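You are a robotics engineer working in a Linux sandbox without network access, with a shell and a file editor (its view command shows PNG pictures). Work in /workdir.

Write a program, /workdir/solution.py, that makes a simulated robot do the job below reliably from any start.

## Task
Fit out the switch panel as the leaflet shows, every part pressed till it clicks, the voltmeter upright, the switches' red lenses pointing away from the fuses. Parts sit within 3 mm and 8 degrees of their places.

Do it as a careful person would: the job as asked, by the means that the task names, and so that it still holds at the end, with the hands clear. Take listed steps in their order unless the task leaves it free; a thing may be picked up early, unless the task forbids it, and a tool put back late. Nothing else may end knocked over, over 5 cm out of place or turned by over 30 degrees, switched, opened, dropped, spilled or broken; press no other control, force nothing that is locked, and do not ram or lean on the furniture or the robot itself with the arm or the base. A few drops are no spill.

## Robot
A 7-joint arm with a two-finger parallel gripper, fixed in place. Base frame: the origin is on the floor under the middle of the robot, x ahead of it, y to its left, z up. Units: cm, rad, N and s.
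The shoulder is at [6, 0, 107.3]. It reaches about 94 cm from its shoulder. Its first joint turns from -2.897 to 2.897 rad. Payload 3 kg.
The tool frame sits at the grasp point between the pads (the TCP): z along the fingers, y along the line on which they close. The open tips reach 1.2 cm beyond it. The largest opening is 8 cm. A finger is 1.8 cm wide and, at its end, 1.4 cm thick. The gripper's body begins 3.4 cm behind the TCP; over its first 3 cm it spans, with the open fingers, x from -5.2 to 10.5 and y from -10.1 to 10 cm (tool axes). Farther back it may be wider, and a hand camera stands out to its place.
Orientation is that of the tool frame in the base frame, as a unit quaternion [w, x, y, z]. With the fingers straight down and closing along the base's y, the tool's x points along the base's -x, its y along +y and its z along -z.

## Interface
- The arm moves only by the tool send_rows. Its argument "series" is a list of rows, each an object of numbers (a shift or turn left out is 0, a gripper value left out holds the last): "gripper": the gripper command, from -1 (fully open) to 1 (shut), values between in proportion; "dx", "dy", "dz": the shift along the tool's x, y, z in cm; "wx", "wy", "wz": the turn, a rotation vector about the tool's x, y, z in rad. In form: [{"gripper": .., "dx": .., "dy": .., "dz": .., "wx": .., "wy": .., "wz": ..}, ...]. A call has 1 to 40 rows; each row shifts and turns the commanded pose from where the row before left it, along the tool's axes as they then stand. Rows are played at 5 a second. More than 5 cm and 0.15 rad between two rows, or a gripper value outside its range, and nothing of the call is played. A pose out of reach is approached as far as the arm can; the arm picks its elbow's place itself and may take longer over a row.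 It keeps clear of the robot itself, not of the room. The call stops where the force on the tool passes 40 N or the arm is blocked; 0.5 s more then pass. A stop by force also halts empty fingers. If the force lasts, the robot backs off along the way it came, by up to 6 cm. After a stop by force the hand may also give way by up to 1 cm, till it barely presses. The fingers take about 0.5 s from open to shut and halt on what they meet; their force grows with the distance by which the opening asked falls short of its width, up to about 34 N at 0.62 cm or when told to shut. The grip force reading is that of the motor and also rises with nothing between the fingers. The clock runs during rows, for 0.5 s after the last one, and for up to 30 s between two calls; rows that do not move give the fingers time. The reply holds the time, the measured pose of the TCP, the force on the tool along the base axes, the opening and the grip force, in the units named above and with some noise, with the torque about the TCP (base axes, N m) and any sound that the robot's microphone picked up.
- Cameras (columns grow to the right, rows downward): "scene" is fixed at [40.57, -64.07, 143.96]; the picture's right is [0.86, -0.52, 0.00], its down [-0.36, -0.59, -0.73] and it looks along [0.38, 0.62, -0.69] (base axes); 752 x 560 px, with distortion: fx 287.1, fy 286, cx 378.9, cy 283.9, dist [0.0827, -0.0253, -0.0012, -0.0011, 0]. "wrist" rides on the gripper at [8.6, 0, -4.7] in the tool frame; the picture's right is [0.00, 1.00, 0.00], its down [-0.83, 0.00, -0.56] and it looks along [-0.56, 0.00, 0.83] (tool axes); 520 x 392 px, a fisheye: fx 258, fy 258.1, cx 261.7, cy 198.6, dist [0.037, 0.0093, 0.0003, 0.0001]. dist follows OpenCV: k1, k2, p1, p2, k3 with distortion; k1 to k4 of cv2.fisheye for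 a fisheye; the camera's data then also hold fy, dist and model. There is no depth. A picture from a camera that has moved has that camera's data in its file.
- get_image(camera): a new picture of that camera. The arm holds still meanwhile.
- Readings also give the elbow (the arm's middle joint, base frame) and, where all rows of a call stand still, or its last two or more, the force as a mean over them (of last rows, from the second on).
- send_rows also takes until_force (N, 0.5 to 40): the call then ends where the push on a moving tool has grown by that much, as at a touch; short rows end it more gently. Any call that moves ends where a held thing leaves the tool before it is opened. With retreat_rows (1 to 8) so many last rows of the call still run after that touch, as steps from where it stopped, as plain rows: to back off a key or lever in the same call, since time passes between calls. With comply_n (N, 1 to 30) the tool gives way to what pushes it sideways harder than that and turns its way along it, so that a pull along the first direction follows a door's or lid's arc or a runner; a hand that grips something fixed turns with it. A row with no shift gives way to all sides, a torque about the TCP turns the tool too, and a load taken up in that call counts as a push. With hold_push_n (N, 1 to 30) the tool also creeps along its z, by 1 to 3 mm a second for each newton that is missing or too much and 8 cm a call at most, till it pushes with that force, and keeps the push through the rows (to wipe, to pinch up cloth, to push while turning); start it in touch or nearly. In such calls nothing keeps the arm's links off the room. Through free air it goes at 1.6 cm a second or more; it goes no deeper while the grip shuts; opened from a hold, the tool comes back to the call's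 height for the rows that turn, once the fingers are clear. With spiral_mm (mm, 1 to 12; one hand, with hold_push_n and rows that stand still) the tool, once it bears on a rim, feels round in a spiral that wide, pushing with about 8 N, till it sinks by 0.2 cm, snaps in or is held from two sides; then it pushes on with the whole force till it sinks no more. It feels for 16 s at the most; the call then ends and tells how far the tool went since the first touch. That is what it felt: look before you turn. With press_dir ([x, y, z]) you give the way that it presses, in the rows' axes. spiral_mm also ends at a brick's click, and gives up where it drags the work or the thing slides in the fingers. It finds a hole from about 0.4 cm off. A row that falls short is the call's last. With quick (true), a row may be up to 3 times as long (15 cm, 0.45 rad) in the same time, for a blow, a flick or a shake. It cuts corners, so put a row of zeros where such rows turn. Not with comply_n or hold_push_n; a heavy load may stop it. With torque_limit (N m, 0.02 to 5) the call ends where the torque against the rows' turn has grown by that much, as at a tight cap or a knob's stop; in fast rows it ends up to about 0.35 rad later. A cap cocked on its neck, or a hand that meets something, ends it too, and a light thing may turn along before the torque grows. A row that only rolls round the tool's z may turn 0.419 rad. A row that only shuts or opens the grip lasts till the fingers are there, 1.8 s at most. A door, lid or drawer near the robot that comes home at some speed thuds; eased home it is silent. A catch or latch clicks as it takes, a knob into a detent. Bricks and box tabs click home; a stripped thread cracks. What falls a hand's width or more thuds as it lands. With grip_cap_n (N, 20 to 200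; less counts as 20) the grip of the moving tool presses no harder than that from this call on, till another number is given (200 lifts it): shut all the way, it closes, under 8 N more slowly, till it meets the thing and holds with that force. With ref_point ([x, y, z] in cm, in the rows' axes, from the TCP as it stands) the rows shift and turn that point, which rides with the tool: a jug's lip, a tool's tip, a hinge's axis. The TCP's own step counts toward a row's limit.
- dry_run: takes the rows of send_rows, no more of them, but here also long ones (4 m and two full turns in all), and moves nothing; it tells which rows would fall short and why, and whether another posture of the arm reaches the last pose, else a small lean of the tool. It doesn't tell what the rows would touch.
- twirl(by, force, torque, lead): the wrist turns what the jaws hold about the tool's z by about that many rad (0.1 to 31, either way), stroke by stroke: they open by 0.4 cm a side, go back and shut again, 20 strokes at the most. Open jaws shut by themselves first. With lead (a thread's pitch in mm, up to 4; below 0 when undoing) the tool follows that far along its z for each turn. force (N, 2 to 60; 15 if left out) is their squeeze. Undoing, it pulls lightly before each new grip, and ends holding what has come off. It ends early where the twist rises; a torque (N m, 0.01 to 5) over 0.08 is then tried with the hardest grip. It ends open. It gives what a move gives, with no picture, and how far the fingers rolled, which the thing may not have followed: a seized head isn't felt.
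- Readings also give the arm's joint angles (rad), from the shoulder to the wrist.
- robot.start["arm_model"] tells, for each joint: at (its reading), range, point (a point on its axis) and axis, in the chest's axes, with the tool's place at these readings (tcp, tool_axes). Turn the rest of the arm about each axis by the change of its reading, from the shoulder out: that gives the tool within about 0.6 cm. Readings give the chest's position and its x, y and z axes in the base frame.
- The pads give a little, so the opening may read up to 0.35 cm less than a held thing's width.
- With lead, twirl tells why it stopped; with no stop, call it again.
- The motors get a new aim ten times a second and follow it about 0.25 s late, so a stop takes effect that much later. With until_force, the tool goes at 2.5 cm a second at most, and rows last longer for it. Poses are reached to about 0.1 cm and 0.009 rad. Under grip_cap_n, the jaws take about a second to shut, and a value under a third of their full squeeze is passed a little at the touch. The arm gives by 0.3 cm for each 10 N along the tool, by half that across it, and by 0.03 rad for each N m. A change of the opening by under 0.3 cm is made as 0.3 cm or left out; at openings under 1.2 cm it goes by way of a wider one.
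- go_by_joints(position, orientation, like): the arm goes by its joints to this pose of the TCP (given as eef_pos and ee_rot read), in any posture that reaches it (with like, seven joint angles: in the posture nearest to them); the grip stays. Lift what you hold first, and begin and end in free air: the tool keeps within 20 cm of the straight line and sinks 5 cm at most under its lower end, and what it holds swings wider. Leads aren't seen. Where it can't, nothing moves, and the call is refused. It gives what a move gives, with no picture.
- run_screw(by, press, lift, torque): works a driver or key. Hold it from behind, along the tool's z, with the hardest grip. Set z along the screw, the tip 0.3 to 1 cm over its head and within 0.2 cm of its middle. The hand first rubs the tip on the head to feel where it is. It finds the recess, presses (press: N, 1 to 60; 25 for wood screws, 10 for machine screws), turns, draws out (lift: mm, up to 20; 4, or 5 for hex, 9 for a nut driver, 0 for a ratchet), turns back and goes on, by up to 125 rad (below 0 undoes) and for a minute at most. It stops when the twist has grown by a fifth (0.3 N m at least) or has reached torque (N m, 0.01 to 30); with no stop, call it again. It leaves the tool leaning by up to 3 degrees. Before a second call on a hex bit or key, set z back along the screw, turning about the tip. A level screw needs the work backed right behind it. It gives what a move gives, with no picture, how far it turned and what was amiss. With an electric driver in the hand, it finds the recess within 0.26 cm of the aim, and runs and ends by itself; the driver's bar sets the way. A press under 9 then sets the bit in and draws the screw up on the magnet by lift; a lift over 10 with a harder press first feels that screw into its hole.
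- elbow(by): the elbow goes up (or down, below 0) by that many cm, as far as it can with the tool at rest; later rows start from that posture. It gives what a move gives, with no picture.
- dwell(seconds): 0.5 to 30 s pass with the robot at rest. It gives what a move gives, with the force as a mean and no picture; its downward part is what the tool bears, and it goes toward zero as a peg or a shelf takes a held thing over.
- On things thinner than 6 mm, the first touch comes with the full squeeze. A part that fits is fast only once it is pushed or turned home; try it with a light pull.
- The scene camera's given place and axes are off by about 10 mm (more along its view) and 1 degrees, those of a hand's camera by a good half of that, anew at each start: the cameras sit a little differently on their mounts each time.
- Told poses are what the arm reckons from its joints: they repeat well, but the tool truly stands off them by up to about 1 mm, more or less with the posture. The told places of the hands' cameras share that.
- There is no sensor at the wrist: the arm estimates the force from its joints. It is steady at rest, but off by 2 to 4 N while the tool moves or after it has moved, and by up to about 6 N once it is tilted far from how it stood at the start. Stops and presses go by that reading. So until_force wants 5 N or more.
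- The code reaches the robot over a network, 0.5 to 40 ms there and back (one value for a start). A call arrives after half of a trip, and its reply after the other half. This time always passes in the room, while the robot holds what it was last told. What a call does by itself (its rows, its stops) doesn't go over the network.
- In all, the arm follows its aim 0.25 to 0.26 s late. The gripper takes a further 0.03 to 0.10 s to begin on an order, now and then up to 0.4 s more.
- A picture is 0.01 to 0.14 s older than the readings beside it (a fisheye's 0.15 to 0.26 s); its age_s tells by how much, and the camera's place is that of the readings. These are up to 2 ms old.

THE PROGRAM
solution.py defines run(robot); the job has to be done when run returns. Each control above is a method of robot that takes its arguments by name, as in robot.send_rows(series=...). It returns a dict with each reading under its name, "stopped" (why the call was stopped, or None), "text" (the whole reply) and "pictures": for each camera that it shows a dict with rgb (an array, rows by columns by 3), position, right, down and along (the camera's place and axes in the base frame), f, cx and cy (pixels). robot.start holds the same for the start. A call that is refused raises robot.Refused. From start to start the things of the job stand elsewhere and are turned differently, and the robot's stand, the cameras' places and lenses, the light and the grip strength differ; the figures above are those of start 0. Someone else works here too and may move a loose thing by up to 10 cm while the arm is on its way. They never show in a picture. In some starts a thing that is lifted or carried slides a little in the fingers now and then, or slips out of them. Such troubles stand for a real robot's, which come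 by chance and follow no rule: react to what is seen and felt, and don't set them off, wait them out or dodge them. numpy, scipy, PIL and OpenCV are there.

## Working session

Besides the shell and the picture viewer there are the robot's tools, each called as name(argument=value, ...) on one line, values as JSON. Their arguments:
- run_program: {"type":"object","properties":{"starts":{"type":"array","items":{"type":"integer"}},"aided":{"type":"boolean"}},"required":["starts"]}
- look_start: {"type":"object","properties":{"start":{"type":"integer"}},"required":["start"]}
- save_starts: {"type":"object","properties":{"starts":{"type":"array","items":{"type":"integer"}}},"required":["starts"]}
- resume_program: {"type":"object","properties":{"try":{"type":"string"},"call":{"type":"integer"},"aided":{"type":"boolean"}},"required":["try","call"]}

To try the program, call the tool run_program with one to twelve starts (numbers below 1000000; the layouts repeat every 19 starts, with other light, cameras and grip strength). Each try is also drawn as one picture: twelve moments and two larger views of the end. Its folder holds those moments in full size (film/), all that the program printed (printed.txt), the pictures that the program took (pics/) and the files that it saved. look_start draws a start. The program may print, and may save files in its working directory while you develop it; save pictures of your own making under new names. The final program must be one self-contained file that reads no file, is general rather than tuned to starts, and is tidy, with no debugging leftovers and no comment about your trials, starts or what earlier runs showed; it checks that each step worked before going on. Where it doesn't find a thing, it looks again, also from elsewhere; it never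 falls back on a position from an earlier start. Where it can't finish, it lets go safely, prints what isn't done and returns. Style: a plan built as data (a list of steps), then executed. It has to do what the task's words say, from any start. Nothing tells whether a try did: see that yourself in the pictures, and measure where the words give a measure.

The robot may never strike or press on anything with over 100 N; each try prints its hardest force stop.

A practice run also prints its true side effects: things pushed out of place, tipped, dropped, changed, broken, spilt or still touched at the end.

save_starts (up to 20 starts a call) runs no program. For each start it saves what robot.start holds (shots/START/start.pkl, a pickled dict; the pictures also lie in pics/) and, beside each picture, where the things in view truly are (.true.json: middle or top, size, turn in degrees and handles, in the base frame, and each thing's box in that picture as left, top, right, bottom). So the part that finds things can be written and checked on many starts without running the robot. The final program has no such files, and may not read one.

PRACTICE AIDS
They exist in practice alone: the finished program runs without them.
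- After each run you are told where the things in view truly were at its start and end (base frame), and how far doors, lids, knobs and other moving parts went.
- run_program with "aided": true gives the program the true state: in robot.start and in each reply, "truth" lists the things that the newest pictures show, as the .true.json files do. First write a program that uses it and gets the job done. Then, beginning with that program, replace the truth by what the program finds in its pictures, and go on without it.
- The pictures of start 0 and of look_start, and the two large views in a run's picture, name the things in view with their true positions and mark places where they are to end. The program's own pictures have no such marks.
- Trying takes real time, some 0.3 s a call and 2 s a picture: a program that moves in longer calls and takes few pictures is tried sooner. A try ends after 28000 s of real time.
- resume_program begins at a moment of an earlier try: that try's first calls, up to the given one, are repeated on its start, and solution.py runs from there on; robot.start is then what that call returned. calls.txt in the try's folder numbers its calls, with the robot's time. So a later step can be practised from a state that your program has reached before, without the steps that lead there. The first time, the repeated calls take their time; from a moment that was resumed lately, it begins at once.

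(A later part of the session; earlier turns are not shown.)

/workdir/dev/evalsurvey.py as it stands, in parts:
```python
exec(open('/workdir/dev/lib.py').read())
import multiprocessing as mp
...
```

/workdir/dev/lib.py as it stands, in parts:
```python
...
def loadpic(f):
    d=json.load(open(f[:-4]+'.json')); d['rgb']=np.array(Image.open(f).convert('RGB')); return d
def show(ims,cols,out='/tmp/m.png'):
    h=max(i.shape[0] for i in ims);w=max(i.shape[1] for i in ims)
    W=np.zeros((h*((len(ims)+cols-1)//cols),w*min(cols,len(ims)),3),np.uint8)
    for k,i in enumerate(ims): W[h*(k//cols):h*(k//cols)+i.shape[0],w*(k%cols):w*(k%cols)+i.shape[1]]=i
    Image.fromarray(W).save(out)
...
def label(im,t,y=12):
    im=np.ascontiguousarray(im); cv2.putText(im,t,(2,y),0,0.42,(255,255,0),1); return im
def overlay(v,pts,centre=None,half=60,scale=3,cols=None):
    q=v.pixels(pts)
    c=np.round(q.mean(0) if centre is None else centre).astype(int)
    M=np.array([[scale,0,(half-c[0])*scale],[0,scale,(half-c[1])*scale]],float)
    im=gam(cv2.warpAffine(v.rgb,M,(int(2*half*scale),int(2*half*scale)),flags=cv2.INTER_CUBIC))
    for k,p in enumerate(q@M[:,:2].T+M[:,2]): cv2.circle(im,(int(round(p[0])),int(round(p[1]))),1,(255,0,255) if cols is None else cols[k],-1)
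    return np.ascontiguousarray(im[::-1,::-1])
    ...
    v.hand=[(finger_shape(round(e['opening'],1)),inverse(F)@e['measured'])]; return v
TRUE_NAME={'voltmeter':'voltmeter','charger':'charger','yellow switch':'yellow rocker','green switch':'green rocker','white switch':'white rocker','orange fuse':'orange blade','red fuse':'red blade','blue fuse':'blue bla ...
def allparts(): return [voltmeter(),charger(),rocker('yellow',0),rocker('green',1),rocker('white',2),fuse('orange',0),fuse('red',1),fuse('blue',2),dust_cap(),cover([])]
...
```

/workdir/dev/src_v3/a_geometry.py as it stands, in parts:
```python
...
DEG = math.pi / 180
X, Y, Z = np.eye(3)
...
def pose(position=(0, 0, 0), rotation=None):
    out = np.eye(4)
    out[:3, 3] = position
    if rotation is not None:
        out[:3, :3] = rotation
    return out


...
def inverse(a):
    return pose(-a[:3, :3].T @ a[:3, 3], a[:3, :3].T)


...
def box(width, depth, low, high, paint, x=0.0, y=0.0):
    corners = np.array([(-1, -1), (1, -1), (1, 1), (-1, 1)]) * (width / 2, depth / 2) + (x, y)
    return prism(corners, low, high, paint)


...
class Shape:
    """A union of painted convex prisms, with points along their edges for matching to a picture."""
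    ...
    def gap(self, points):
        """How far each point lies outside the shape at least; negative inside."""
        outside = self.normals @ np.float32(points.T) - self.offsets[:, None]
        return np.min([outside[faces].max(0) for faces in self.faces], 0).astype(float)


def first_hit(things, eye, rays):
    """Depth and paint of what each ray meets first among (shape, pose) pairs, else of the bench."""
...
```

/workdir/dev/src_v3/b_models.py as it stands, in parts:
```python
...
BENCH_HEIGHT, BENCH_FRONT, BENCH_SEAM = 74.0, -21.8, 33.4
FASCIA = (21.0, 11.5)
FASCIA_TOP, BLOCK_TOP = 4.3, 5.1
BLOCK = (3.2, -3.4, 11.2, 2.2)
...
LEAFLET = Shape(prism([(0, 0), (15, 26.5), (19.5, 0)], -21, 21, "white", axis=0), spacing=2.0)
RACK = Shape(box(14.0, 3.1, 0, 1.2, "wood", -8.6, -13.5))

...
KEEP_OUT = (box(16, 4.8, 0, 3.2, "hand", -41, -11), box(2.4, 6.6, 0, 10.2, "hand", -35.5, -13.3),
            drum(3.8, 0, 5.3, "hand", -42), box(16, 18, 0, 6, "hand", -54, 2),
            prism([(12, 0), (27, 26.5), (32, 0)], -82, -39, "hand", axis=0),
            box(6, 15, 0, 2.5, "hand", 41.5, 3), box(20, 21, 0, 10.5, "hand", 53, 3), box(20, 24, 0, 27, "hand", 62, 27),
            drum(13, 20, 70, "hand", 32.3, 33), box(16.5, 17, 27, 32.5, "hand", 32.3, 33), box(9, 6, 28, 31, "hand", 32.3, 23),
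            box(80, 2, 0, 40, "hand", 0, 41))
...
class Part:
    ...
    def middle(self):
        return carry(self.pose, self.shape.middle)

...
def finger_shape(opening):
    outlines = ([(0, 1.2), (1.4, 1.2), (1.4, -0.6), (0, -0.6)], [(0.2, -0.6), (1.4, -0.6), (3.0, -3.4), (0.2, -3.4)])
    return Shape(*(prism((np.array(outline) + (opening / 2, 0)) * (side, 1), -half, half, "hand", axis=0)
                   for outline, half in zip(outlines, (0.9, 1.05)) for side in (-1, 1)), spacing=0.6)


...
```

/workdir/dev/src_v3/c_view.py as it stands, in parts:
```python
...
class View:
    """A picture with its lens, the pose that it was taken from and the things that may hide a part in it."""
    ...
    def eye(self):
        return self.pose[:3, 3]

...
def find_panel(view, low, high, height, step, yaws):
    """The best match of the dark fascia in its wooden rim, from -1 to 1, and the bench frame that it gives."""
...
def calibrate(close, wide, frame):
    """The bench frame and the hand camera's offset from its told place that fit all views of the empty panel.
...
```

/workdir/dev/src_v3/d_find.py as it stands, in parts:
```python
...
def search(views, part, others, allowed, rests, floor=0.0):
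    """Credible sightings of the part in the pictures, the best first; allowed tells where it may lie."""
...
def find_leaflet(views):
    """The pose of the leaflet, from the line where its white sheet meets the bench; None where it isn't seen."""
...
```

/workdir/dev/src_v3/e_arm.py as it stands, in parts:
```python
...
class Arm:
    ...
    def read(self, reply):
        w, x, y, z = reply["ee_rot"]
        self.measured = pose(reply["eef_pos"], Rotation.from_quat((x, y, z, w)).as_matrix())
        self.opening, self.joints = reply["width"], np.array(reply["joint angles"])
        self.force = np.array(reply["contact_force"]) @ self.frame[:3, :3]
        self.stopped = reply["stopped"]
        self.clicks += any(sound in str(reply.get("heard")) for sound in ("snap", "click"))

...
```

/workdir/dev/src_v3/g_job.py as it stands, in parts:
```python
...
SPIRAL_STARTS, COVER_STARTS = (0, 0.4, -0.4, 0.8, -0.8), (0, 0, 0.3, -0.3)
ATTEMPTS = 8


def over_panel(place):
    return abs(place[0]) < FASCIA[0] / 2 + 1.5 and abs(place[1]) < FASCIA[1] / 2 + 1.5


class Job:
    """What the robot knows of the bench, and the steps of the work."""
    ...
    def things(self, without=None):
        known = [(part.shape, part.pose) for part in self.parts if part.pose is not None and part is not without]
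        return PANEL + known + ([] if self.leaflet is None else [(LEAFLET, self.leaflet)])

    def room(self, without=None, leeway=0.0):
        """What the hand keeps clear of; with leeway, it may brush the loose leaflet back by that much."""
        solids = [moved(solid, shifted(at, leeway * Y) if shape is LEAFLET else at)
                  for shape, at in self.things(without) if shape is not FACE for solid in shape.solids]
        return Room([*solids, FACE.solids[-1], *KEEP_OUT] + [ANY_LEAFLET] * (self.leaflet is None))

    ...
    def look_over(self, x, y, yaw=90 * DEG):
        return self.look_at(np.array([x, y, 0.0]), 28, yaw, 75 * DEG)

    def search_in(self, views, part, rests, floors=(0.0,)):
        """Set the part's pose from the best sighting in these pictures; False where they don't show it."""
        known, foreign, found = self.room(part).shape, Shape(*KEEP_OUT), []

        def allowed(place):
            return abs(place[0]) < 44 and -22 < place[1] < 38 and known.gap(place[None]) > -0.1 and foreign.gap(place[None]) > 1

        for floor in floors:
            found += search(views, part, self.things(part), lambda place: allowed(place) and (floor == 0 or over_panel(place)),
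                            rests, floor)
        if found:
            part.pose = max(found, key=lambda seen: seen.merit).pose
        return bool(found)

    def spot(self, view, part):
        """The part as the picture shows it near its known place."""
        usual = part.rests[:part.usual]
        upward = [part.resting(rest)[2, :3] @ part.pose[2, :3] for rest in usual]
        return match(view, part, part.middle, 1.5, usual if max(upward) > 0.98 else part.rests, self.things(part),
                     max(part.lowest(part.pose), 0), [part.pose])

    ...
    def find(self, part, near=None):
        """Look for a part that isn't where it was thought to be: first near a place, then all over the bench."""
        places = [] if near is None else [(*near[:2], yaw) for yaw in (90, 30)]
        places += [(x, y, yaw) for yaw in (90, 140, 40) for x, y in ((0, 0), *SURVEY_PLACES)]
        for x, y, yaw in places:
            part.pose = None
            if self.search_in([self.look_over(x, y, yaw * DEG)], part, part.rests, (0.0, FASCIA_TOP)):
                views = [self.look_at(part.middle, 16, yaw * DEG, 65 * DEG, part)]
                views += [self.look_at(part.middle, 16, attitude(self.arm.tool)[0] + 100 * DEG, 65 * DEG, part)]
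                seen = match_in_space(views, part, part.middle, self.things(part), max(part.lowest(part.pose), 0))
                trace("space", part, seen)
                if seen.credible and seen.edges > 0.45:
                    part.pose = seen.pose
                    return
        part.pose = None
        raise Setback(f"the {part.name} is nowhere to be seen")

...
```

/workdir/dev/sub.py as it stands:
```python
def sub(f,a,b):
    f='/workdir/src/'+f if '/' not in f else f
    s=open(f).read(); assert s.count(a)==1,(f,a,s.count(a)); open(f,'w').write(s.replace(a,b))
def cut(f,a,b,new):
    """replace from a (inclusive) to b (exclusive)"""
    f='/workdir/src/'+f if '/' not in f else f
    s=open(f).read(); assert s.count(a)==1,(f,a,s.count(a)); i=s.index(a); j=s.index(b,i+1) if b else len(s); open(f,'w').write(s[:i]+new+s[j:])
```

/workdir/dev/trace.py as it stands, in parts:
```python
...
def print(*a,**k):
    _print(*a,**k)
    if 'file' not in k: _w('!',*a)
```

View /tmp/m.png

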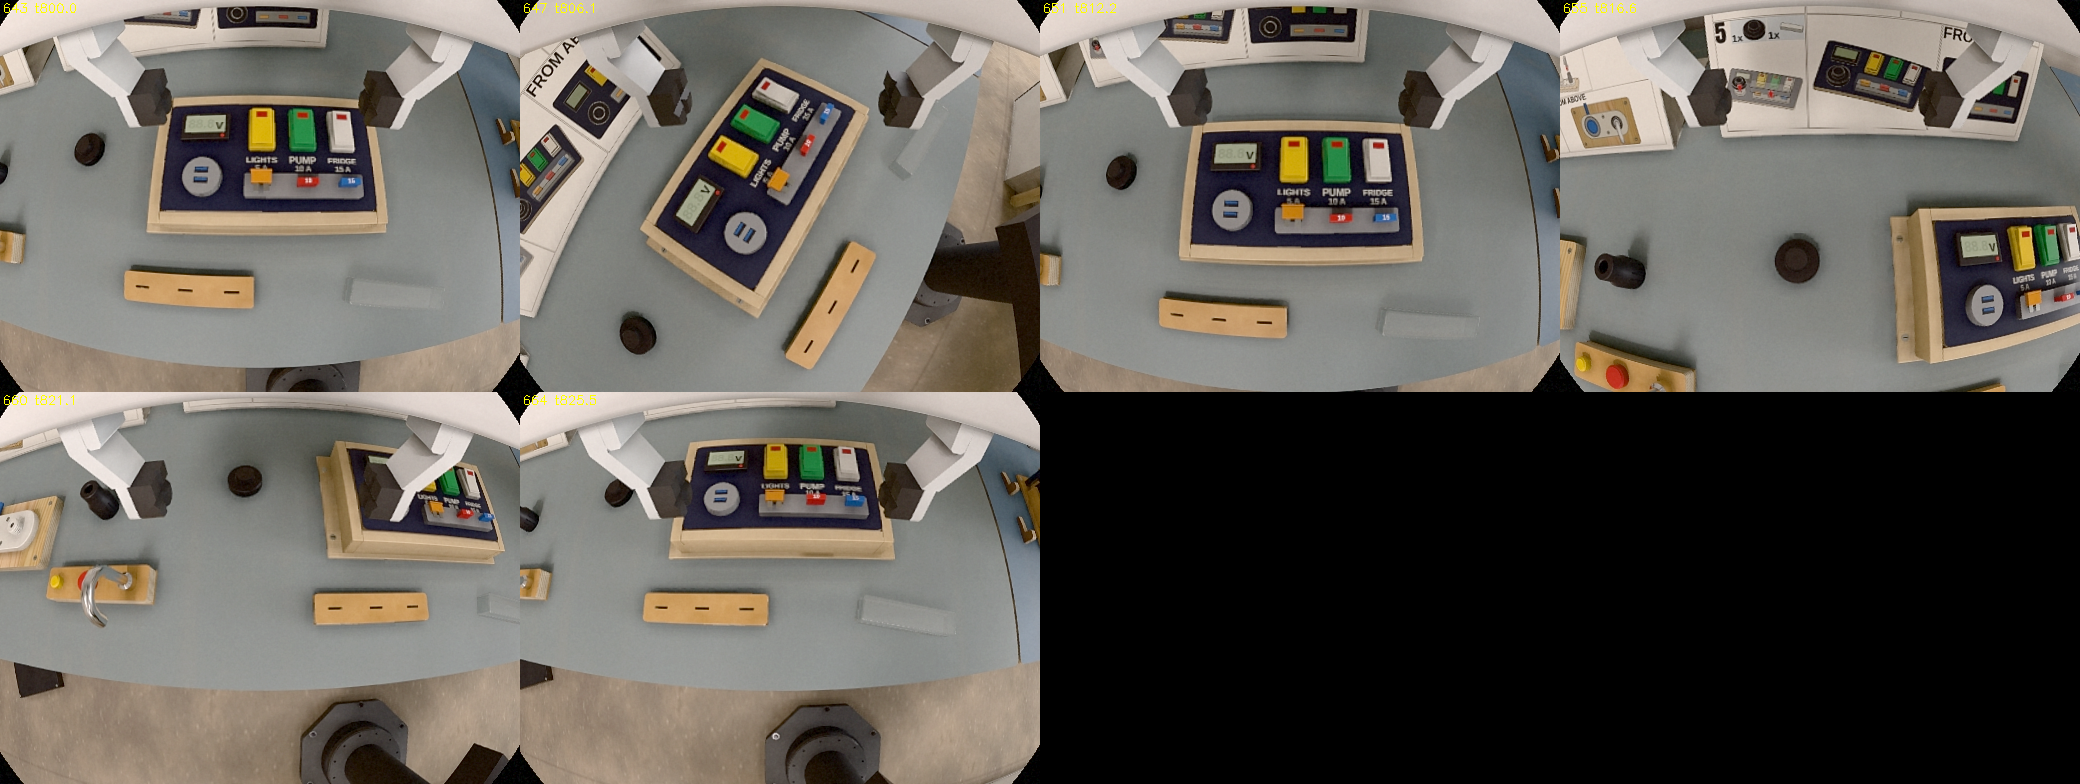

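```bash
cd /workdir; sed -n '118,290p' src/d_find.py; sed -n '/^def calibrate/,/^def [a-bd-z]/p' src/c_view.py
```

```text
            break
    return judge(view, part, best[1], others, best[0])


def match_outline(view, part, place, margin, others, floor, step, yaws):
    """Score and pose of the best match of a clear box, which shows only as slight, sharp steps in brightness."""
    size, reach = part.shape.high - part.shape.low, math.ceil(part.shape.radius / step)
    around = level_grid([-reach * step] * 2, [reach * step] * 2, 0, step)
    span, smooth, slopes = margin + reach * step, cv2.GaussianBlur(view.rgb, (0, 0), 1.0), []
    for height in (floor, floor + size[2]):
        grid = level_grid(place[:2] - span, place[:2] + span, height, step)
        pixels, rays = view.pixels(grid), unit(grid - view.eye)
        look = look_of(cv2.remap(smooth, np.float32(pixels), None, cv2.INTER_LINEAR))
        behind = view.eye + (grid - view.eye) * view.eye[2] / (view.eye[2] - height)
        plain = view.covers(pixels) & (first_hit(others + view.hand, view.eye, rays)[1] == PAINT["bench"])
        plain &= (behind[..., 1] > BENCH_FRONT) & (abs(behind[..., 0] - BENCH_SEAM) > 0.4)
        plain &= (abs(look - on_map(bench_look(view)[0], grid)) < (1.15, 0.235, 0.285)).all(-1)
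        plain = cv2.erode(np.uint8(plain), None, iterations=round(0.25 / step))[..., None]
        slope = np.stack(np.gradient(cv2.GaussianBlur(look[..., 0], (0, 0), 0.08 / step), step)[::-1], -1)
        slope = np.tanh(slope * 5) * plain
        slopes.append(np.tanh((slope - cv2.GaussianBlur(slope, (0, 0), 0.4 / step)) * 5) * plain)
    best = -math.inf, None
    for yaw in yaws:
        sides = []
        for quarter in range(4):
            axes = spin(2, yaw + quarter * math.pi / 2)
            (x, y, _), (depth, length) = np.moveaxis(around @ axes, -1, 0), np.roll(size[:2], quarter) / 2
            line = (1 - abs(x - depth) / step).clip(0) * (abs(y) < length - 0.1)
            foot, top = (cv2.filter2D(slope @ np.float32(-axes[:2, 0]), -1, line / line.sum()) for slope in slopes)
            faces_eye = (view.eye - grid) @ axes[:, 0] > depth
            outer, inner = np.where(faces_eye, foot, top), np.where(faces_eye, top, foot)
            sides.append((np.maximum(outer, -0.6 * outer * (quarter % 2 == 0)) + 0.3 * abs(inner)) / 1.3)
        score = (sum(sides) + 2 * np.minimum(sides[1], sides[3])) / 6
        score = (score - (score - np.maximum(sides[0], sides[2])).clip(0) * 0.8)[reach:-reach, reach:-reach]
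        if score.max() > best[0]:
            x, y, _ = grid[reach:-reach, reach:-reach].reshape(-1, 3)[score.argmax()]
            best = score.max(), part.resting(UPRIGHT, x, y, yaw, floor)
    return best


def match(view, part, place, margin, rests, others, floor=0.0, expected=()):
    """The best sighting of the part within the margin of a place, resting in one of these ways or as expected."""
    if part.faint(floor):
        _, at = match_outline(view, part, place, margin + 10, others, floor, 0.2, np.arange(0, 180, 4) * DEG)
        yaws = heading(at[:2, 0]) + np.linspace(-3, 3, 9) * DEG
        score, at = match_outline(view, part, at[:3, 3], 0.4, others, floor, 0.07, yaws)
        for known in expected:
            turn = spin(2, wrap(heading(at[:2, 0]) - heading(known[:2, 0]), math.pi))
            at = part.touching(turn @ known[:3, :3], *at[:2, 3], floor)
        return Sighting(at, score, score, score - 0.15, judge(view, part, at, others, 0).exposed)
    step = 0.11 if part.shape.radius < 2 else 0.2
    middle = carry(part.resting(rests[0], *place[:2], 0, floor), part.shape.middle)
    paints = np.unique(part.shape.paints)
    gain, _ = evidence(view, window(view, part, middle, margin, step), paints, others, 1.0)
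    rays = unit(window(view, part, middle, 0, step) - view.eye)
    guesses = {}
    for rest in rests:
        for yaw in np.arange(0, 360 / (part.symmetry if rest == UPRIGHT else 1), 10) * DEG:
            at = part.resting(rest, *place[:2], yaw, floor)
            depth, paint = first_hit([(part.shape, at)], view.eye, rays)
            pattern = (paint[..., None] == paints) & np.isfinite(depth)[..., None]
            scores = cv2.matchTemplate(gain, np.float32(pattern), cv2.TM_CCORR)
            _, score, _, corner = cv2.minMaxLoc(scores)
            guesses[rest, yaw] = score, shifted(at, (*(np.array(corner) - len(scores) // 2) * step, 0))
    chosen = []
    for rest, yaw in sorted(guesses, key=lambda key: -guesses[key][0]):
        distinct = all(rest != other or abs(wrap(yaw - other_yaw)) > 1 for other, other_yaw in chosen)
        if not chosen or distinct and len(chosen) < 3 and guesses[rest, yaw][0] > 0.7 * guesses[chosen[0]][0]:
            chosen.append((rest, yaw))
    sightings = [refine(view, part, at, others) for at in [*expected, *(guesses[key][1] for key in chosen)]]
    most = max(0.1, *(seen.support for seen in sightings))
    return max(sightings, key=lambda seen: seen.support / most + seen.edges)


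def judge_all(views, part, at, others, spreads, reaches):
    """A sighting of the part in several pictures at once, shifted and turned within the spreads to fit their edges."""
    def arrange(numbers):
        return shifted(turned_about(at, carry(at, part.shape.middle), Rotation.from_rotvec(numbers[3:]).as_matrix()), numbers[:3])

    numbers, share = fit_edges(views, part.shape, others, arrange, spreads, reaches)
    sightings = [judge(view, part, arrange(numbers), others, share) for view in views]
    return Sighting(arrange(numbers), *np.mean([(seen.support, seen.colour, share, seen.exposed) for seen in sightings], 0))


def match_in_space(views, part, place, others, floor):
    """The best sighting in two pictures from different sides, of a part that may also lean or stand in a hole."""
    guesses = [match(view, part, place, 2.0, part.rests, others, floor) for view in views]
    if part.faint(floor):
        return replace(max(guesses, key=lambda seen: seen.merit), edges=np.mean([seen.edges for seen in guesses]))
    resting = max((judge_all(views, part, seen.pose, others, (0.5, 0.5, 0.002, 0.002, 0.002, 0.3), (4, 2.5, 2))
                   for seen in guesses), key=lambda seen: seen.merit)
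    if resting.edges > 0.7:
        return resting
    middles = [carry(seen.pose, part.shape.middle) for seen in guesses]
    across = [np.eye(3) - np.outer(*[unit(middle - view.eye)] * 2) for middle, view in zip(middles, views)]
    crossing = np.linalg.lstsq(np.concatenate(across), np.concatenate([a @ b for a, b in zip(across, middles)]), rcond=None)[0]
    starts = [shifted(turned_about(seen.pose, middle, Rotation.from_rotvec(0.45 * tilt).as_matrix()), crossing - middle)
              for seen, middle in zip(guesses, middles) for tilt in (0 * X, X, -X, Y, -Y)]
    leaning = max((judge_all(views, part, at, others, (0.6, 0.6, 0.6, 0.4, 0.4, 0.4), (12, 9, 6, 4, 2.5, 2)) for at in starts),
                  key=lambda seen: seen.merit)
    return leaning if leaning.merit > resting.merit + 0.12 else resting


def find_hold(view, part, tool, hold, others):
    """The tool's pose in the frame of the part that it holds, which may have slid or swung between the pads."""
    def arrange(numbers):
        return tool @ pose((numbers[0], 0, numbers[1]), spin(1, numbers[2])) @ inverse(hold)

    numbers, share = fit_edges([view], part.shape, others, arrange, (0.3, 0.3, 0.1), (10, 7, 5, 3, 2, 2))
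    return inverse(arrange(numbers)) @ tool, share


def likely_places(view, part, others, floor=0.0):
    """Spots of the part's telling paints in a picture, as (strength, place)."""
    def spots_of(image, radius):
        return (disc_mean(image, radius) - disc_mean(image, 3 * radius)).clip(0)

    grid = MAP + (0, 0, floor + carry(part.resting(part.rests[0]), part.shape.middle)[2] * 1.4)
    paints = list(np.unique(part.shape.paints))
    gain = evidence(view, grid, paints, others, 1.0)[0].clip(0)
    telling = sum(spots_of(gain[..., paints.index(PAINT[mark])], MARK_RADIUS.get(mark, 0.5)) / (1 + 2 * rank)
                  for rank, mark in enumerate(part.marks))
    body = spots_of(gain.max(-1), min(0.55 * part.shape.radius, 2))
    spots = np.sqrt((telling + 0.1 * body) * body)
    spots *= (view.eye[2] / norm(grid - view.eye)).clip(0, 0.85)
    peaks = (spots == cv2.dilate(spots, np.ones((11, 11)))) & (spots > 0.06)
    return list(zip(spots[peaks], grid[peaks]))


def search(views, part, others, allowed, rests, floor=0.0):
    """Credible sightings of the part in the pictures, the best first; allowed tells where it may lie."""
    if part.faint(floor):
        found = [match(view, part, view.aim(floor), 4, rests, others, floor) for view in views]
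    else:
        spots = [(strength, place, view) for view in views
                 for strength, place in likely_places(view, part, others, floor) if allowed(place)]
        tried, found = [], []
        for _, place, view in sorted(spots, key=lambda spot: -spot[0]):
            if len(tried) >= 8 or len(tried) >= 3 and any(seen.credible for seen in found):
                break
            if sum(norm(place - other) < 3 for other in tried) < 2:
                tried.append(place)
                found.append(match(view, part, place, part.shape.radius * 0.8 + 0.3, rests, others, floor))
    found = [seen for seen in found if seen.credible and allowed(carry(seen.pose, part.shape.middle))]
    return sorted(found, key=lambda seen: -seen.merit)


def find_leaflet(views):
    """The pose of the leaflet, from the line where its white sheet meets the bench; None where it isn't seen."""
    paper, count = np.zeros((2,) + MAP.shape[:2], np.float32)
    for view in views:
        pixels = view.pixels(MAP)
        seen = view.covers(pixels) & np.isinf(first_hit(PANEL + view.hand, view.eye, unit(MAP - view.eye))[0])
        look = look_of(view.colours(pixels)) - bench_look(view)[1]
        paper += seen * np.tanh((look[..., 0] + 4 * look[..., 1].clip(-0.2, 0.15) - 0.6) * 3)
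        count += seen
    paper /= np.maximum(count, 2)
    around = level_grid((-24, -24), (24, 24), 0, MAP_STEP)
    best = 0.3, None
    for yaw in np.arange(-30, 31, 2) * DEG:
        x, y, _ = np.moveaxis(around @ spin(2, yaw), -1, 0)
        sheet, before = (abs(x) < 21) & (y > 0) & (y < 1.5), (abs(x) < 21) & (y < 0) & (y > -1.5)
        beside = (abs(abs(x) - 22.3) < 1) & (abs(y - 0.5) < 1)
        pattern = sheet / sheet.sum() - 0.8 * before / before.sum() - 0.2 * beside / beside.sum()
        score = cv2.filter2D(paper, -1, pattern / 2, borderType=cv2.BORDER_CONSTANT) * (MAP[..., 1] > 7) * (abs(MAP[..., 0]) < 30)
        if score.max() > best[0]:
            best = score.max(), flat_pose(*MAP.reshape(-1, 3)[score.argmax()], yaw)
    return best[1]
def calibrate(close, wide, frame):
    """The bench frame and the hand camera's offset from its told place that fit all views of the empty panel.

    The close views see the whole panel from different sides. Also gives how well the worst of them agrees.
    """
    views, rim, corners = close + wide, [(CRADLE, np.eye(4))], FACE.solids[0][1]
    hands = [[(shape, inverse(view.pose) @ at) for shape, at in view.hand] for view in views]
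    matches = [find_panel(view, (-22, -20), (22, 20), 0, 0.25, np.arange(-6, 7, 2) * DEG)[1] for view in close]
    targets = np.array([view.pixels(carry(at, corners)) for view, at in zip(close, matches)])
    spreads = np.array([1.5, 1.5, 2.0, 0.03, 0.03, 0.03, 5, 5, 2, 0.2])

    def arrange(numbers):
        for view, hand in zip(views, hands):
            view.pose = inverse(frame @ flat_pose(*numbers[6:])) @ view.told @ small_pose(numbers)
            view.hand = [(shape, view.pose @ at) for shape, at in hand]
        return np.eye(4)

    def misses(numbers):
        arrange(numbers)
        return np.r_[(np.array([view.pixels(corners) for view in close]) - targets).ravel(), 15 * numbers / spreads]

    numbers = least_squares(misses, 0 * spreads, x_scale=spreads).x
    numbers, _ = fit_edges(views, FACE, rim, arrange, spreads, (14, 14, 11, 8, 6, 4, 3, 2), numbers)
    if abs(numbers[8]) < 0.4:
        spreads[8] = 0.002
    numbers, _ = fit_edges(views, FACE, rim, arrange, spreads, (4, 3, 2, 2), numbers)
    shares = [fit_edges([view], FACE, rim, lambda _: np.eye(4), [1], [2])[1] for view in close]
    return frame @ flat_pose(*numbers[6:]), small_pose(numbers), min(shares)
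```

```bash
cd /workdir; cat >> dev/lib.py <<'E'
def replay(run):
    """a Job for an untraced run, calibrated from its pictures; returns job, view(name)"""
    d=glob.glob(f'/workdir/runs/{run}*')[0]
    files=sorted(glob.glob(d+'/pics/*.png'),key=lambda f:int(os.path.basename(f).split('_')[0]))
    wr=[f for f in files if 'wrist' in f and not os.path.basename(f).startswith('000')]
    sc=[f for f in files if 'scene' in f][-1]
    job=Job.__new__(Job); job.offset=np.eye(4); job.leaflet=None; job.held=None
    class A: pass
    job.arm=A(); job.arm.frame=np.eye(4)
    job.mount=pose((8.6,0,-4.7),Rotation.from_matrix(np.array([(0,1,0),(-0.83,0,-0.56),(-0.56,0,0.83)]).T).as_matrix())
    def view(f):
        if isinstance(f,int): f=[x for x in files if int(os.path.basename(x).split('_')[0])==f][0]
        v=View(loadpic(f)); v.pose=inverse(job.arm.frame)@v.told@job.offset
        v.tool=inverse(job.arm.frame)@v.told@inverse(job.mount); v.hand=[(finger_shape(8.0),v.tool)]; return v
    _,job.arm.frame=find_panel(View(loadpic(sc)),(-30,-95),(100,95),BENCH_HEIGHT,0.7,np.arange(0,360,6)*DEG)
    job.arm.frame=job.arm.frame@find_panel(view(wr[0]),(-22,-20),(22,20),0,0.25,np.arange(-12,13,2)*DEG)[1]
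    ov=[view(f) for f in wr[5:11]]
    job.arm.frame,job.offset,share=calibrate([view(f) for f in wr[1:5]],ov,job.arm.frame); job.leaflet=find_leaflet(ov)
    job.parts=allparts(); print('share',share)
    return job,view
trace=lambda *a:None
E
cat > /tmp/r.py <<'E'
exec(open('dev/lib.py').read())
job,view=replay('062_start21003')
P={p.name:p for p in job.parts}
for n,p in P.items(): p.pose=p.seat if n not in('dust cap','fuse cover','orange fuse') else None
p=P['orange fuse']
for k in (643,647,651,655,660,664):
    v=view(k)
    for floor in (FASCIA_TOP,BLOCK_TOP):
        p.pose=None; r=job.search_in([v],p,p.rests,(floor,))
        print(k,floor,r,p.middle.round(2) if r else '')
ims=[]
for a,b in ((734,739),(829,834),(834,838),(838,842)):
    for k in (a,b): ims.append(label(overlay(view(k),np.array([[-0.8,-3.4,5.6]]),half=50,scale=3),str(k)))
show(ims,4)
E
python /tmp/r.py
```

```text
share 0.7532894736842105
643 4.3 False 
643 5.1 True [-0.79 -3.08  5.34]
647 4.3 False 
647 5.1 True [-0.81 -3.06  5.34]
651 4.3 False 
651 5.1 True [-0.78 -3.05  5.34]
655 4.3 False 
655 5.1 True [-0.87 -2.42  5.34]
660 4.3 False 
660 5.1 True [-0.83 -3.09  5.34]
664 4.3 False 
664 5.1 True [-0.83 -3.07  5.34]
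```

View /tmp/m.png

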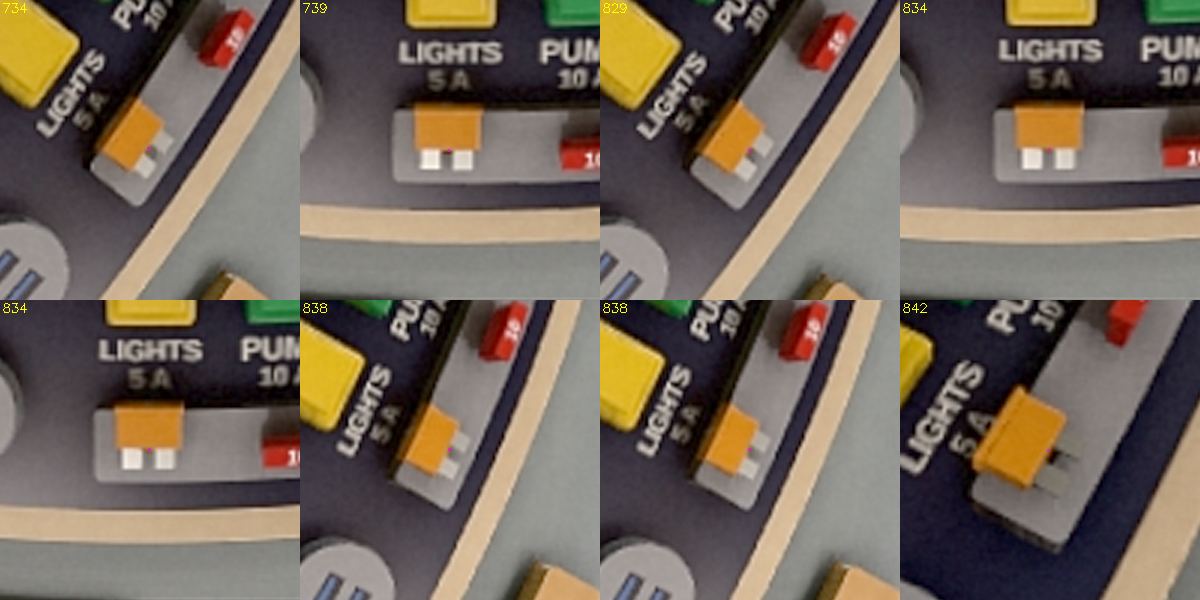

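```bash
cd /workdir; cat > /tmp/ed.py <<'E'
exec(open('dev/sub.py').read())
G='g_job.py'
cut(G,'    def search_in(self','    def spot(self','''    def search_in(self, views, part, rests, floors=(0.0,)):
        """Set the part's pose from the best sighting in these pictures; False where they don't show it."""
        others, known, foreign, found = self.things(part), self.room(part).shape, Shape(*KEEP_OUT), []

        def allowed(place):
            return abs(place[0]) < 44 and -22 < place[1] < 38 and known.gap(place[None]) > -0.1 and foreign.gap(place[None]) > 1

        def borne(place, floor):
            if floor in LEDGES:
                return first_hit(others, np.r_[place[:2], floor + 0.5], -Z[None])[0][0] < 1
            return floor == 0 or over_panel(place)

        for floor in floors:
            found += search(views, part, others, lambda place: allowed(place) and borne(place, floor), rests, floor)
        if found:
            part.pose = max(found, key=lambda seen: seen.merit).pose
        return bool(found)

''')
sub(G,'''            part.pose = None
            if self.search_in([self.look_over(x, y, yaw * DEG)], part, part.rests, (0.0, FASCIA_TOP)):
''','''            part.pose = None
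            overview = self.look_over(x, y, yaw * DEG)
            if any(self.search_in([overview], part, part.rests, floors) for floors in (FLOORS, LEDGES)):
''')
sub(G,'''ATTEMPTS = 8
''','''FLOORS, LEDGES = (0.0, FASCIA_TOP), (RACK_TOP, BLOCK_TOP)
ATTEMPTS = 8
''')
sub('b_models.py','FASCIA_TOP, BLOCK_TOP = 4.3, 5.1','FASCIA_TOP, BLOCK_TOP, RACK_TOP = 4.3, 5.1, 1.2')
sub('b_models.py','box(14.0, 3.1, 0, 1.2, "wood"','box(14.0, 3.1, 0, RACK_TOP, "wood"')
E
python /tmp/ed.py; sed -n '/^def first_hit/,/^def [a-eg-z]/p' src/a_geometry.py; sed -n '/    def hit/,/^$/p;/    def trace/,/^$/p;/    def cast/,/^$/p' src/a_geometry.py; sed -i 's/for floor in (FASCIA_TOP,BLOCK_TOP):/for floor in (FLOORS,LEDGES):/; s/p.rests,(floor,))/p.rests,floor)/' /tmp/r.py; python /tmp/r.py; sh dev/build.sh
```

```text
def first_hit(things, eye, rays):
    """Depth and paint of what each ray meets first among (shape, pose) pairs, else of the bench."""
    size, rays = rays.shape[:-1], rays.reshape(-1, 3)
    depth, paint = np.full(len(rays), np.inf), np.full(len(rays), PAINT["bench"])
    for shape, at in things:
        near = np.flatnonzero(norm(np.cross(rays, carry(at, shape.middle) - eye)) < shape.radius)
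        if len(near):
            hit, colour = shape.cast(carry(inverse(at), eye), rays[near] @ at[:3, :3])
            first = hit < depth[near]
            depth[near[first]], paint[near[first]] = hit[first], colour[first]
    return depth.reshape(size), paint.reshape(size)
    def cast(self, eye, rays):
        """Depth and paint of what each ray meets first; the depth is infinite where it meets nothing."""
        slope = self.normals @ np.float32(rays.T)
        slope[slope == 0] = 1e-9
        depth = np.float32(self.offsets - self.normals @ eye)[:, None] / slope
        front, back = np.where(slope < 0, depth, -np.inf), np.where(slope > 0, depth, np.inf)
        enter = np.array([front[faces].max(0) for faces in self.faces])
        leave = np.array([back[faces].min(0) for faces in self.faces])
        enter[(enter > leave) | (enter < 0)] = np.inf
        return enter.min(0), self.paints[enter.argmin(0)]

share 0.7532894736842105
643 (0.0, 4.3) False 
643 (1.2, 5.1) True [-0.79 -3.08  5.34]
647 (0.0, 4.3) False 
647 (1.2, 5.1) True [-0.81 -3.06  5.34]
651 (0.0, 4.3) False 
651 (1.2, 5.1) True [-0.78 -3.05  5.34]
655 (0.0, 4.3) False 
655 (1.2, 5.1) True [-0.87 -2.42  5.34]
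660 (0.0, 4.3) False 
660 (1.2, 5.1) True [-0.83 -3.09  5.34]
664 (0.0, 4.3) False 
664 (1.2, 5.1) True [-0.83 -3.07  5.34]
```

run_program(starts=[21000,21002,21003,21006], aided=true)

```text
start 21000: the program ran to its end; ended at 761 s after 565 calls; force stops 1, the hardest at 40 N; side effects: none; picture: runs/063_start21000/film.png
truly, at the start (base frame, cm): battery voltmeter middle [36.9, 62.2, 75.4], turned 39.0 degrees; round charger middle [18.3, 48.1, 75.7], turned 67.0 degrees; yellow rocker switch middle [49.3, 18.3, 75.2], turned 159.0 degrees; green rocker switch middle [61.2, 28.1, 75.2], turned 131.0 degrees; white rocker switch middle [67.0, 33.5, 75.2], turned -47.0 degrees; orange blade fuse middle [42.4, 72.1, 74.3], turned 117.0 degrees; red blade fuse middle [51.8, 53.5, 74.3], turned 179.0 degrees; blue blade fuse middle [57.1, 18.7, 74.3], turned 44.0 degrees; clear fuse cover middle [33.4, 29.0, 75.2], turned 127.0 degrees; black dust cap middle [28.4, 55.3, 75.0], turned 70.0 degrees
truly, at the end (base frame, cm): battery voltmeter middle [43.3, 48.1, 77.7], turned -45.0 degrees; yellow rocker switch middle [47.1, 43.9, 77.9], turned -45.0 degrees; green rocker switch middle [49.9, 41.1, 77.9], turned -45.0 degrees; white rocker switch middle [52.7, 38.3, 77.9], turned -45.0 degrees; orange blade fuse middle [43.0, 39.8, 79.5], turned -45.0 degrees; red blade fuse middle [45.8, 37.0, 79.4], turned -45.0 degrees; blue blade fuse middle [48.7, 34.2, 79.5], turned -45.0 degrees; clear fuse cover middle [45.8, 37.0, 79.6], turned -45.0 degrees; black dust cap middle [39.6, 44.4, 79.4], turned 62.0 degrees; switch panel fascia middle [45.9, 41.7, 78.2], turned -45.0 degrees; leaflet middle [71.4, 59.4, 87.3], turned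 -31.0 degrees; swivel spout middle [11.5, 57.4, 79.3], turned -45.0 degrees; walnut wedge middle [73.0, 12.9, 75.1], turned 45.0 degrees; walnut wedge middle [79.3, 19.2, 75.1], turned 45.0 degrees
The panel is fitted out.
unfitted [] calls 565 cpu 50

start 21002: the program ran to its end; ended at 1009 s after 744 calls; force stops 0; side effects: none; picture: runs/063_start21002/film.png
truly, at the start (base frame, cm): battery voltmeter middle [69.3, 20.7, 75.4], turned -18.0 degrees; round charger middle [59.6, 19.5, 75.7], turned 105.0 degrees; yellow rocker switch middle [62.5, -23.5, 75.2], turned 133.0 degrees; green rocker switch middle [69.6, -30.7, 75.2], turned 64.0 degrees; white rocker switch middle [69.9, -23.4, 75.2], turned -74.0 degrees; orange blade fuse middle [69.6, 15.2, 74.3], turned 83.0 degrees; red blade fuse middle [64.0, 3.5, 74.4], turned -91.0 degrees; blue blade fuse middle [75.8, 11.3, 74.5], turned -96.0 degrees; clear fuse cover middle [59.4, -11.4, 75.2], turned -103.0 degrees; black dust cap middle [53.7, 0.1, 75.0], turned 166.0 degrees; swivel spout middle [58.7, 32.5, 79.3], turned -90.0 degrees
truly, at the end (base frame, cm): battery voltmeter middle [74.7, 3.4, 77.7], turned -90.0 degrees; yellow rocker switch middle [74.4, -2.2, 77.9], turned -90.0 degrees; green rocker switch middle [74.4, -6.2, 77.9], turned -90.0 degrees; white rocker switch middle [74.4, -10.2, 77.9], turned -90.0 degrees; orange blade fuse middle [68.6, -2.2, 79.4], turned -90.0 degrees; red blade fuse middle [68.6, -6.2, 79.4], turned -90.0 degrees; blue blade fuse middle [68.6, -10.3, 79.5], turned -91.0 degrees; clear fuse cover middle [68.6, -6.2, 79.6], turned -90.0 degrees; black dust cap middle [69.5, 3.4, 79.4], turned 159.0 degrees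; switch panel fascia middle [72.0, -3.0, 78.2], turned -90.0 degrees; leaflet middle [92.0, -4.8, 87.3], turned -89.0 degrees; swivel spout middle [58.7, 32.5, 79.3], turned -90.0 degrees; walnut wedge middle [70.7, -42.5, 75.1], turned 0.0 degrees; walnut wedge middle [79.7, -42.5, 75.1], turned 0.0 degrees
Setback: the orange fuse doesn't enter its seat.
Setback: the arm was stopped on its way (stopped in row 28: the held thing left the tool; the commanded pose is now the measured one).
The panel is fitted out.
unfitted [] calls 744 cpu 69

start 21003: the program ran to its end; ended at 830 s after 620 calls; force stops 0; side effects: none; picture: runs/063_start21003/film.png
truly, at the start (base frame, cm): battery voltmeter middle [4.7, 78.4, 75.4], turned -76.0 degrees; round charger middle [26.2, 45.9, 75.7], turned 94.0 degrees; yellow rocker switch middle [45.2, 39.6, 75.2], turned -135.0 degrees; green rocker switch middle [48.2, 46.2, 75.2], turned -68.0 degrees; white rocker switch middle [40.4, 28.9, 75.2], turned 1.0 degrees; orange blade fuse middle [31.3, 72.8, 74.3], turned -166.0 degrees; red blade fuse middle [44.9, 55.4, 74.3], turned -65.0 degrees; blue blade fuse middle [6.2, 61.0, 74.3], turned -175.0 degrees; clear fuse cover middle [31.3, 35.7, 75.2], turned 124.0 degrees; black dust cap middle [17.4, 74.2, 75.0], turned -64.0 degrees; switch panel fascia middle [31.8, 55.9, 78.2], turned -45.0 degrees; walnut wedge middle [58.8, 27.0, 75.1], turned 45.0 degrees; black divider middle [66.1, 25.8, 77.6], turned 45.0 degrees; walnut wedge middle [65.2, 33.4, 75.1], turned 45.0 degrees; birch side panel middle [70.0, 21.9, 79.5], turned 45.0 degrees
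truly, at the end (base frame, cm): battery voltmeter middle [29.2, 62.3, 77.7], turned -45.0 degrees; yellow rocker switch middle [33.0, 58.1, 77.9], turned -45.0 degrees; green rocker switch middle [35.8, 55.3, 77.9], turned -45.0 degrees; white rocker switch middle [38.6, 52.4, 77.9], turned -45.0 degrees; orange blade fuse middle [28.8, 54.0, 79.5], turned -45.0 degrees; red blade fuse middle [31.6, 51.2, 79.5], turned -45.0 degrees; blue blade fuse middle [34.5, 48.4, 79.4], turned -45.0 degrees; clear fuse cover middle [31.7, 51.2, 79.6], turned 135.0 degrees; black dust cap middle [25.5, 58.6, 79.4], turned -65.0 degrees; switch panel fascia middle [31.8, 55.8, 78.2], turned -45.0 degrees; leaflet middle [42.6, 84.6, 87.3], turned -43.0 degrees; swivel spout middle [-2.7, 71.6, 79.3], turned -45.0 degrees; walnut wedge middle [58.8, 27.0, 75.1], turned 45.0 degrees; walnut wedge middle [65.2, 33.4, 75.1], turned 45.0 degrees
The panel is fitted out.
unfitted [] calls 620 cpu 59

start 21006: the program ran to its end; ended at 733 s after 544 calls; force stops 1, the hardest at 40 N; side effects: none; picture: runs/063_start21006/film.png
truly, at the start (base frame, cm): battery voltmeter middle [81.4, 18.6, 75.4], turned -43.0 degrees; round charger middle [79.2, 30.8, 75.7], turned 132.0 degrees; yellow rocker switch middle [80.9, -15.4, 75.2], turned -81.0 degrees; green rocker switch middle [58.5, -12.9, 75.2], turned -78.0 degrees; white rocker switch middle [85.9, -6.2, 75.2], turned -54.0 degrees; orange blade fuse middle [58.4, -3.1, 74.3], turned 116.0 degrees; red blade fuse middle [63.7, 22.1, 74.3], turned -46.0 degrees; blue blade fuse middle [59.9, 28.3, 74.3], turned 0.0 degrees; clear fuse cover middle [55.4, -24.8, 75.2], turned 111.0 degrees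; black dust cap middle [53.1, 15.4, 75.0], turned 33.0 degrees; switch panel fascia middle [72.0, 2.0, 78.2], turned -90.0 degrees
truly, at the end (base frame, cm): battery voltmeter middle [74.7, 8.4, 77.7], turned -90.0 degrees; yellow rocker switch middle [74.4, 2.8, 77.9], turned -90.0 degrees; green rocker switch middle [74.4, -1.2, 77.9], turned -90.0 degrees; white rocker switch middle [74.4, -5.2, 77.9], turned -90.0 degrees; orange blade fuse middle [68.6, 2.8, 79.5], turned -90.0 degrees; red blade fuse middle [68.6, -1.3, 79.5], turned -90.0 degrees; blue blade fuse middle [68.6, -5.3, 79.5], turned -90.0 degrees; clear fuse cover middle [68.6, -1.2, 79.6], turned 90.0 degrees; black dust cap middle [69.5, 8.4, 79.4], turned 32.0 degrees; switch panel fascia middle [72.0, 2.0, 78.2], turned -90.0 degrees; leaflet middle [100.9, -2.6, 87.3], turned -93.0 degrees; swivel spout middle [58.7, 37.5, 79.3], turned -90.0 degrees; walnut wedge middle [70.7, -37.5, 75.1], turned 0.0 degrees; walnut wedge middle [79.7, -37.5, 75.1], turned 0.0 degrees
The panel is fitted out.
unfitted [] calls 544 cpu 48
```

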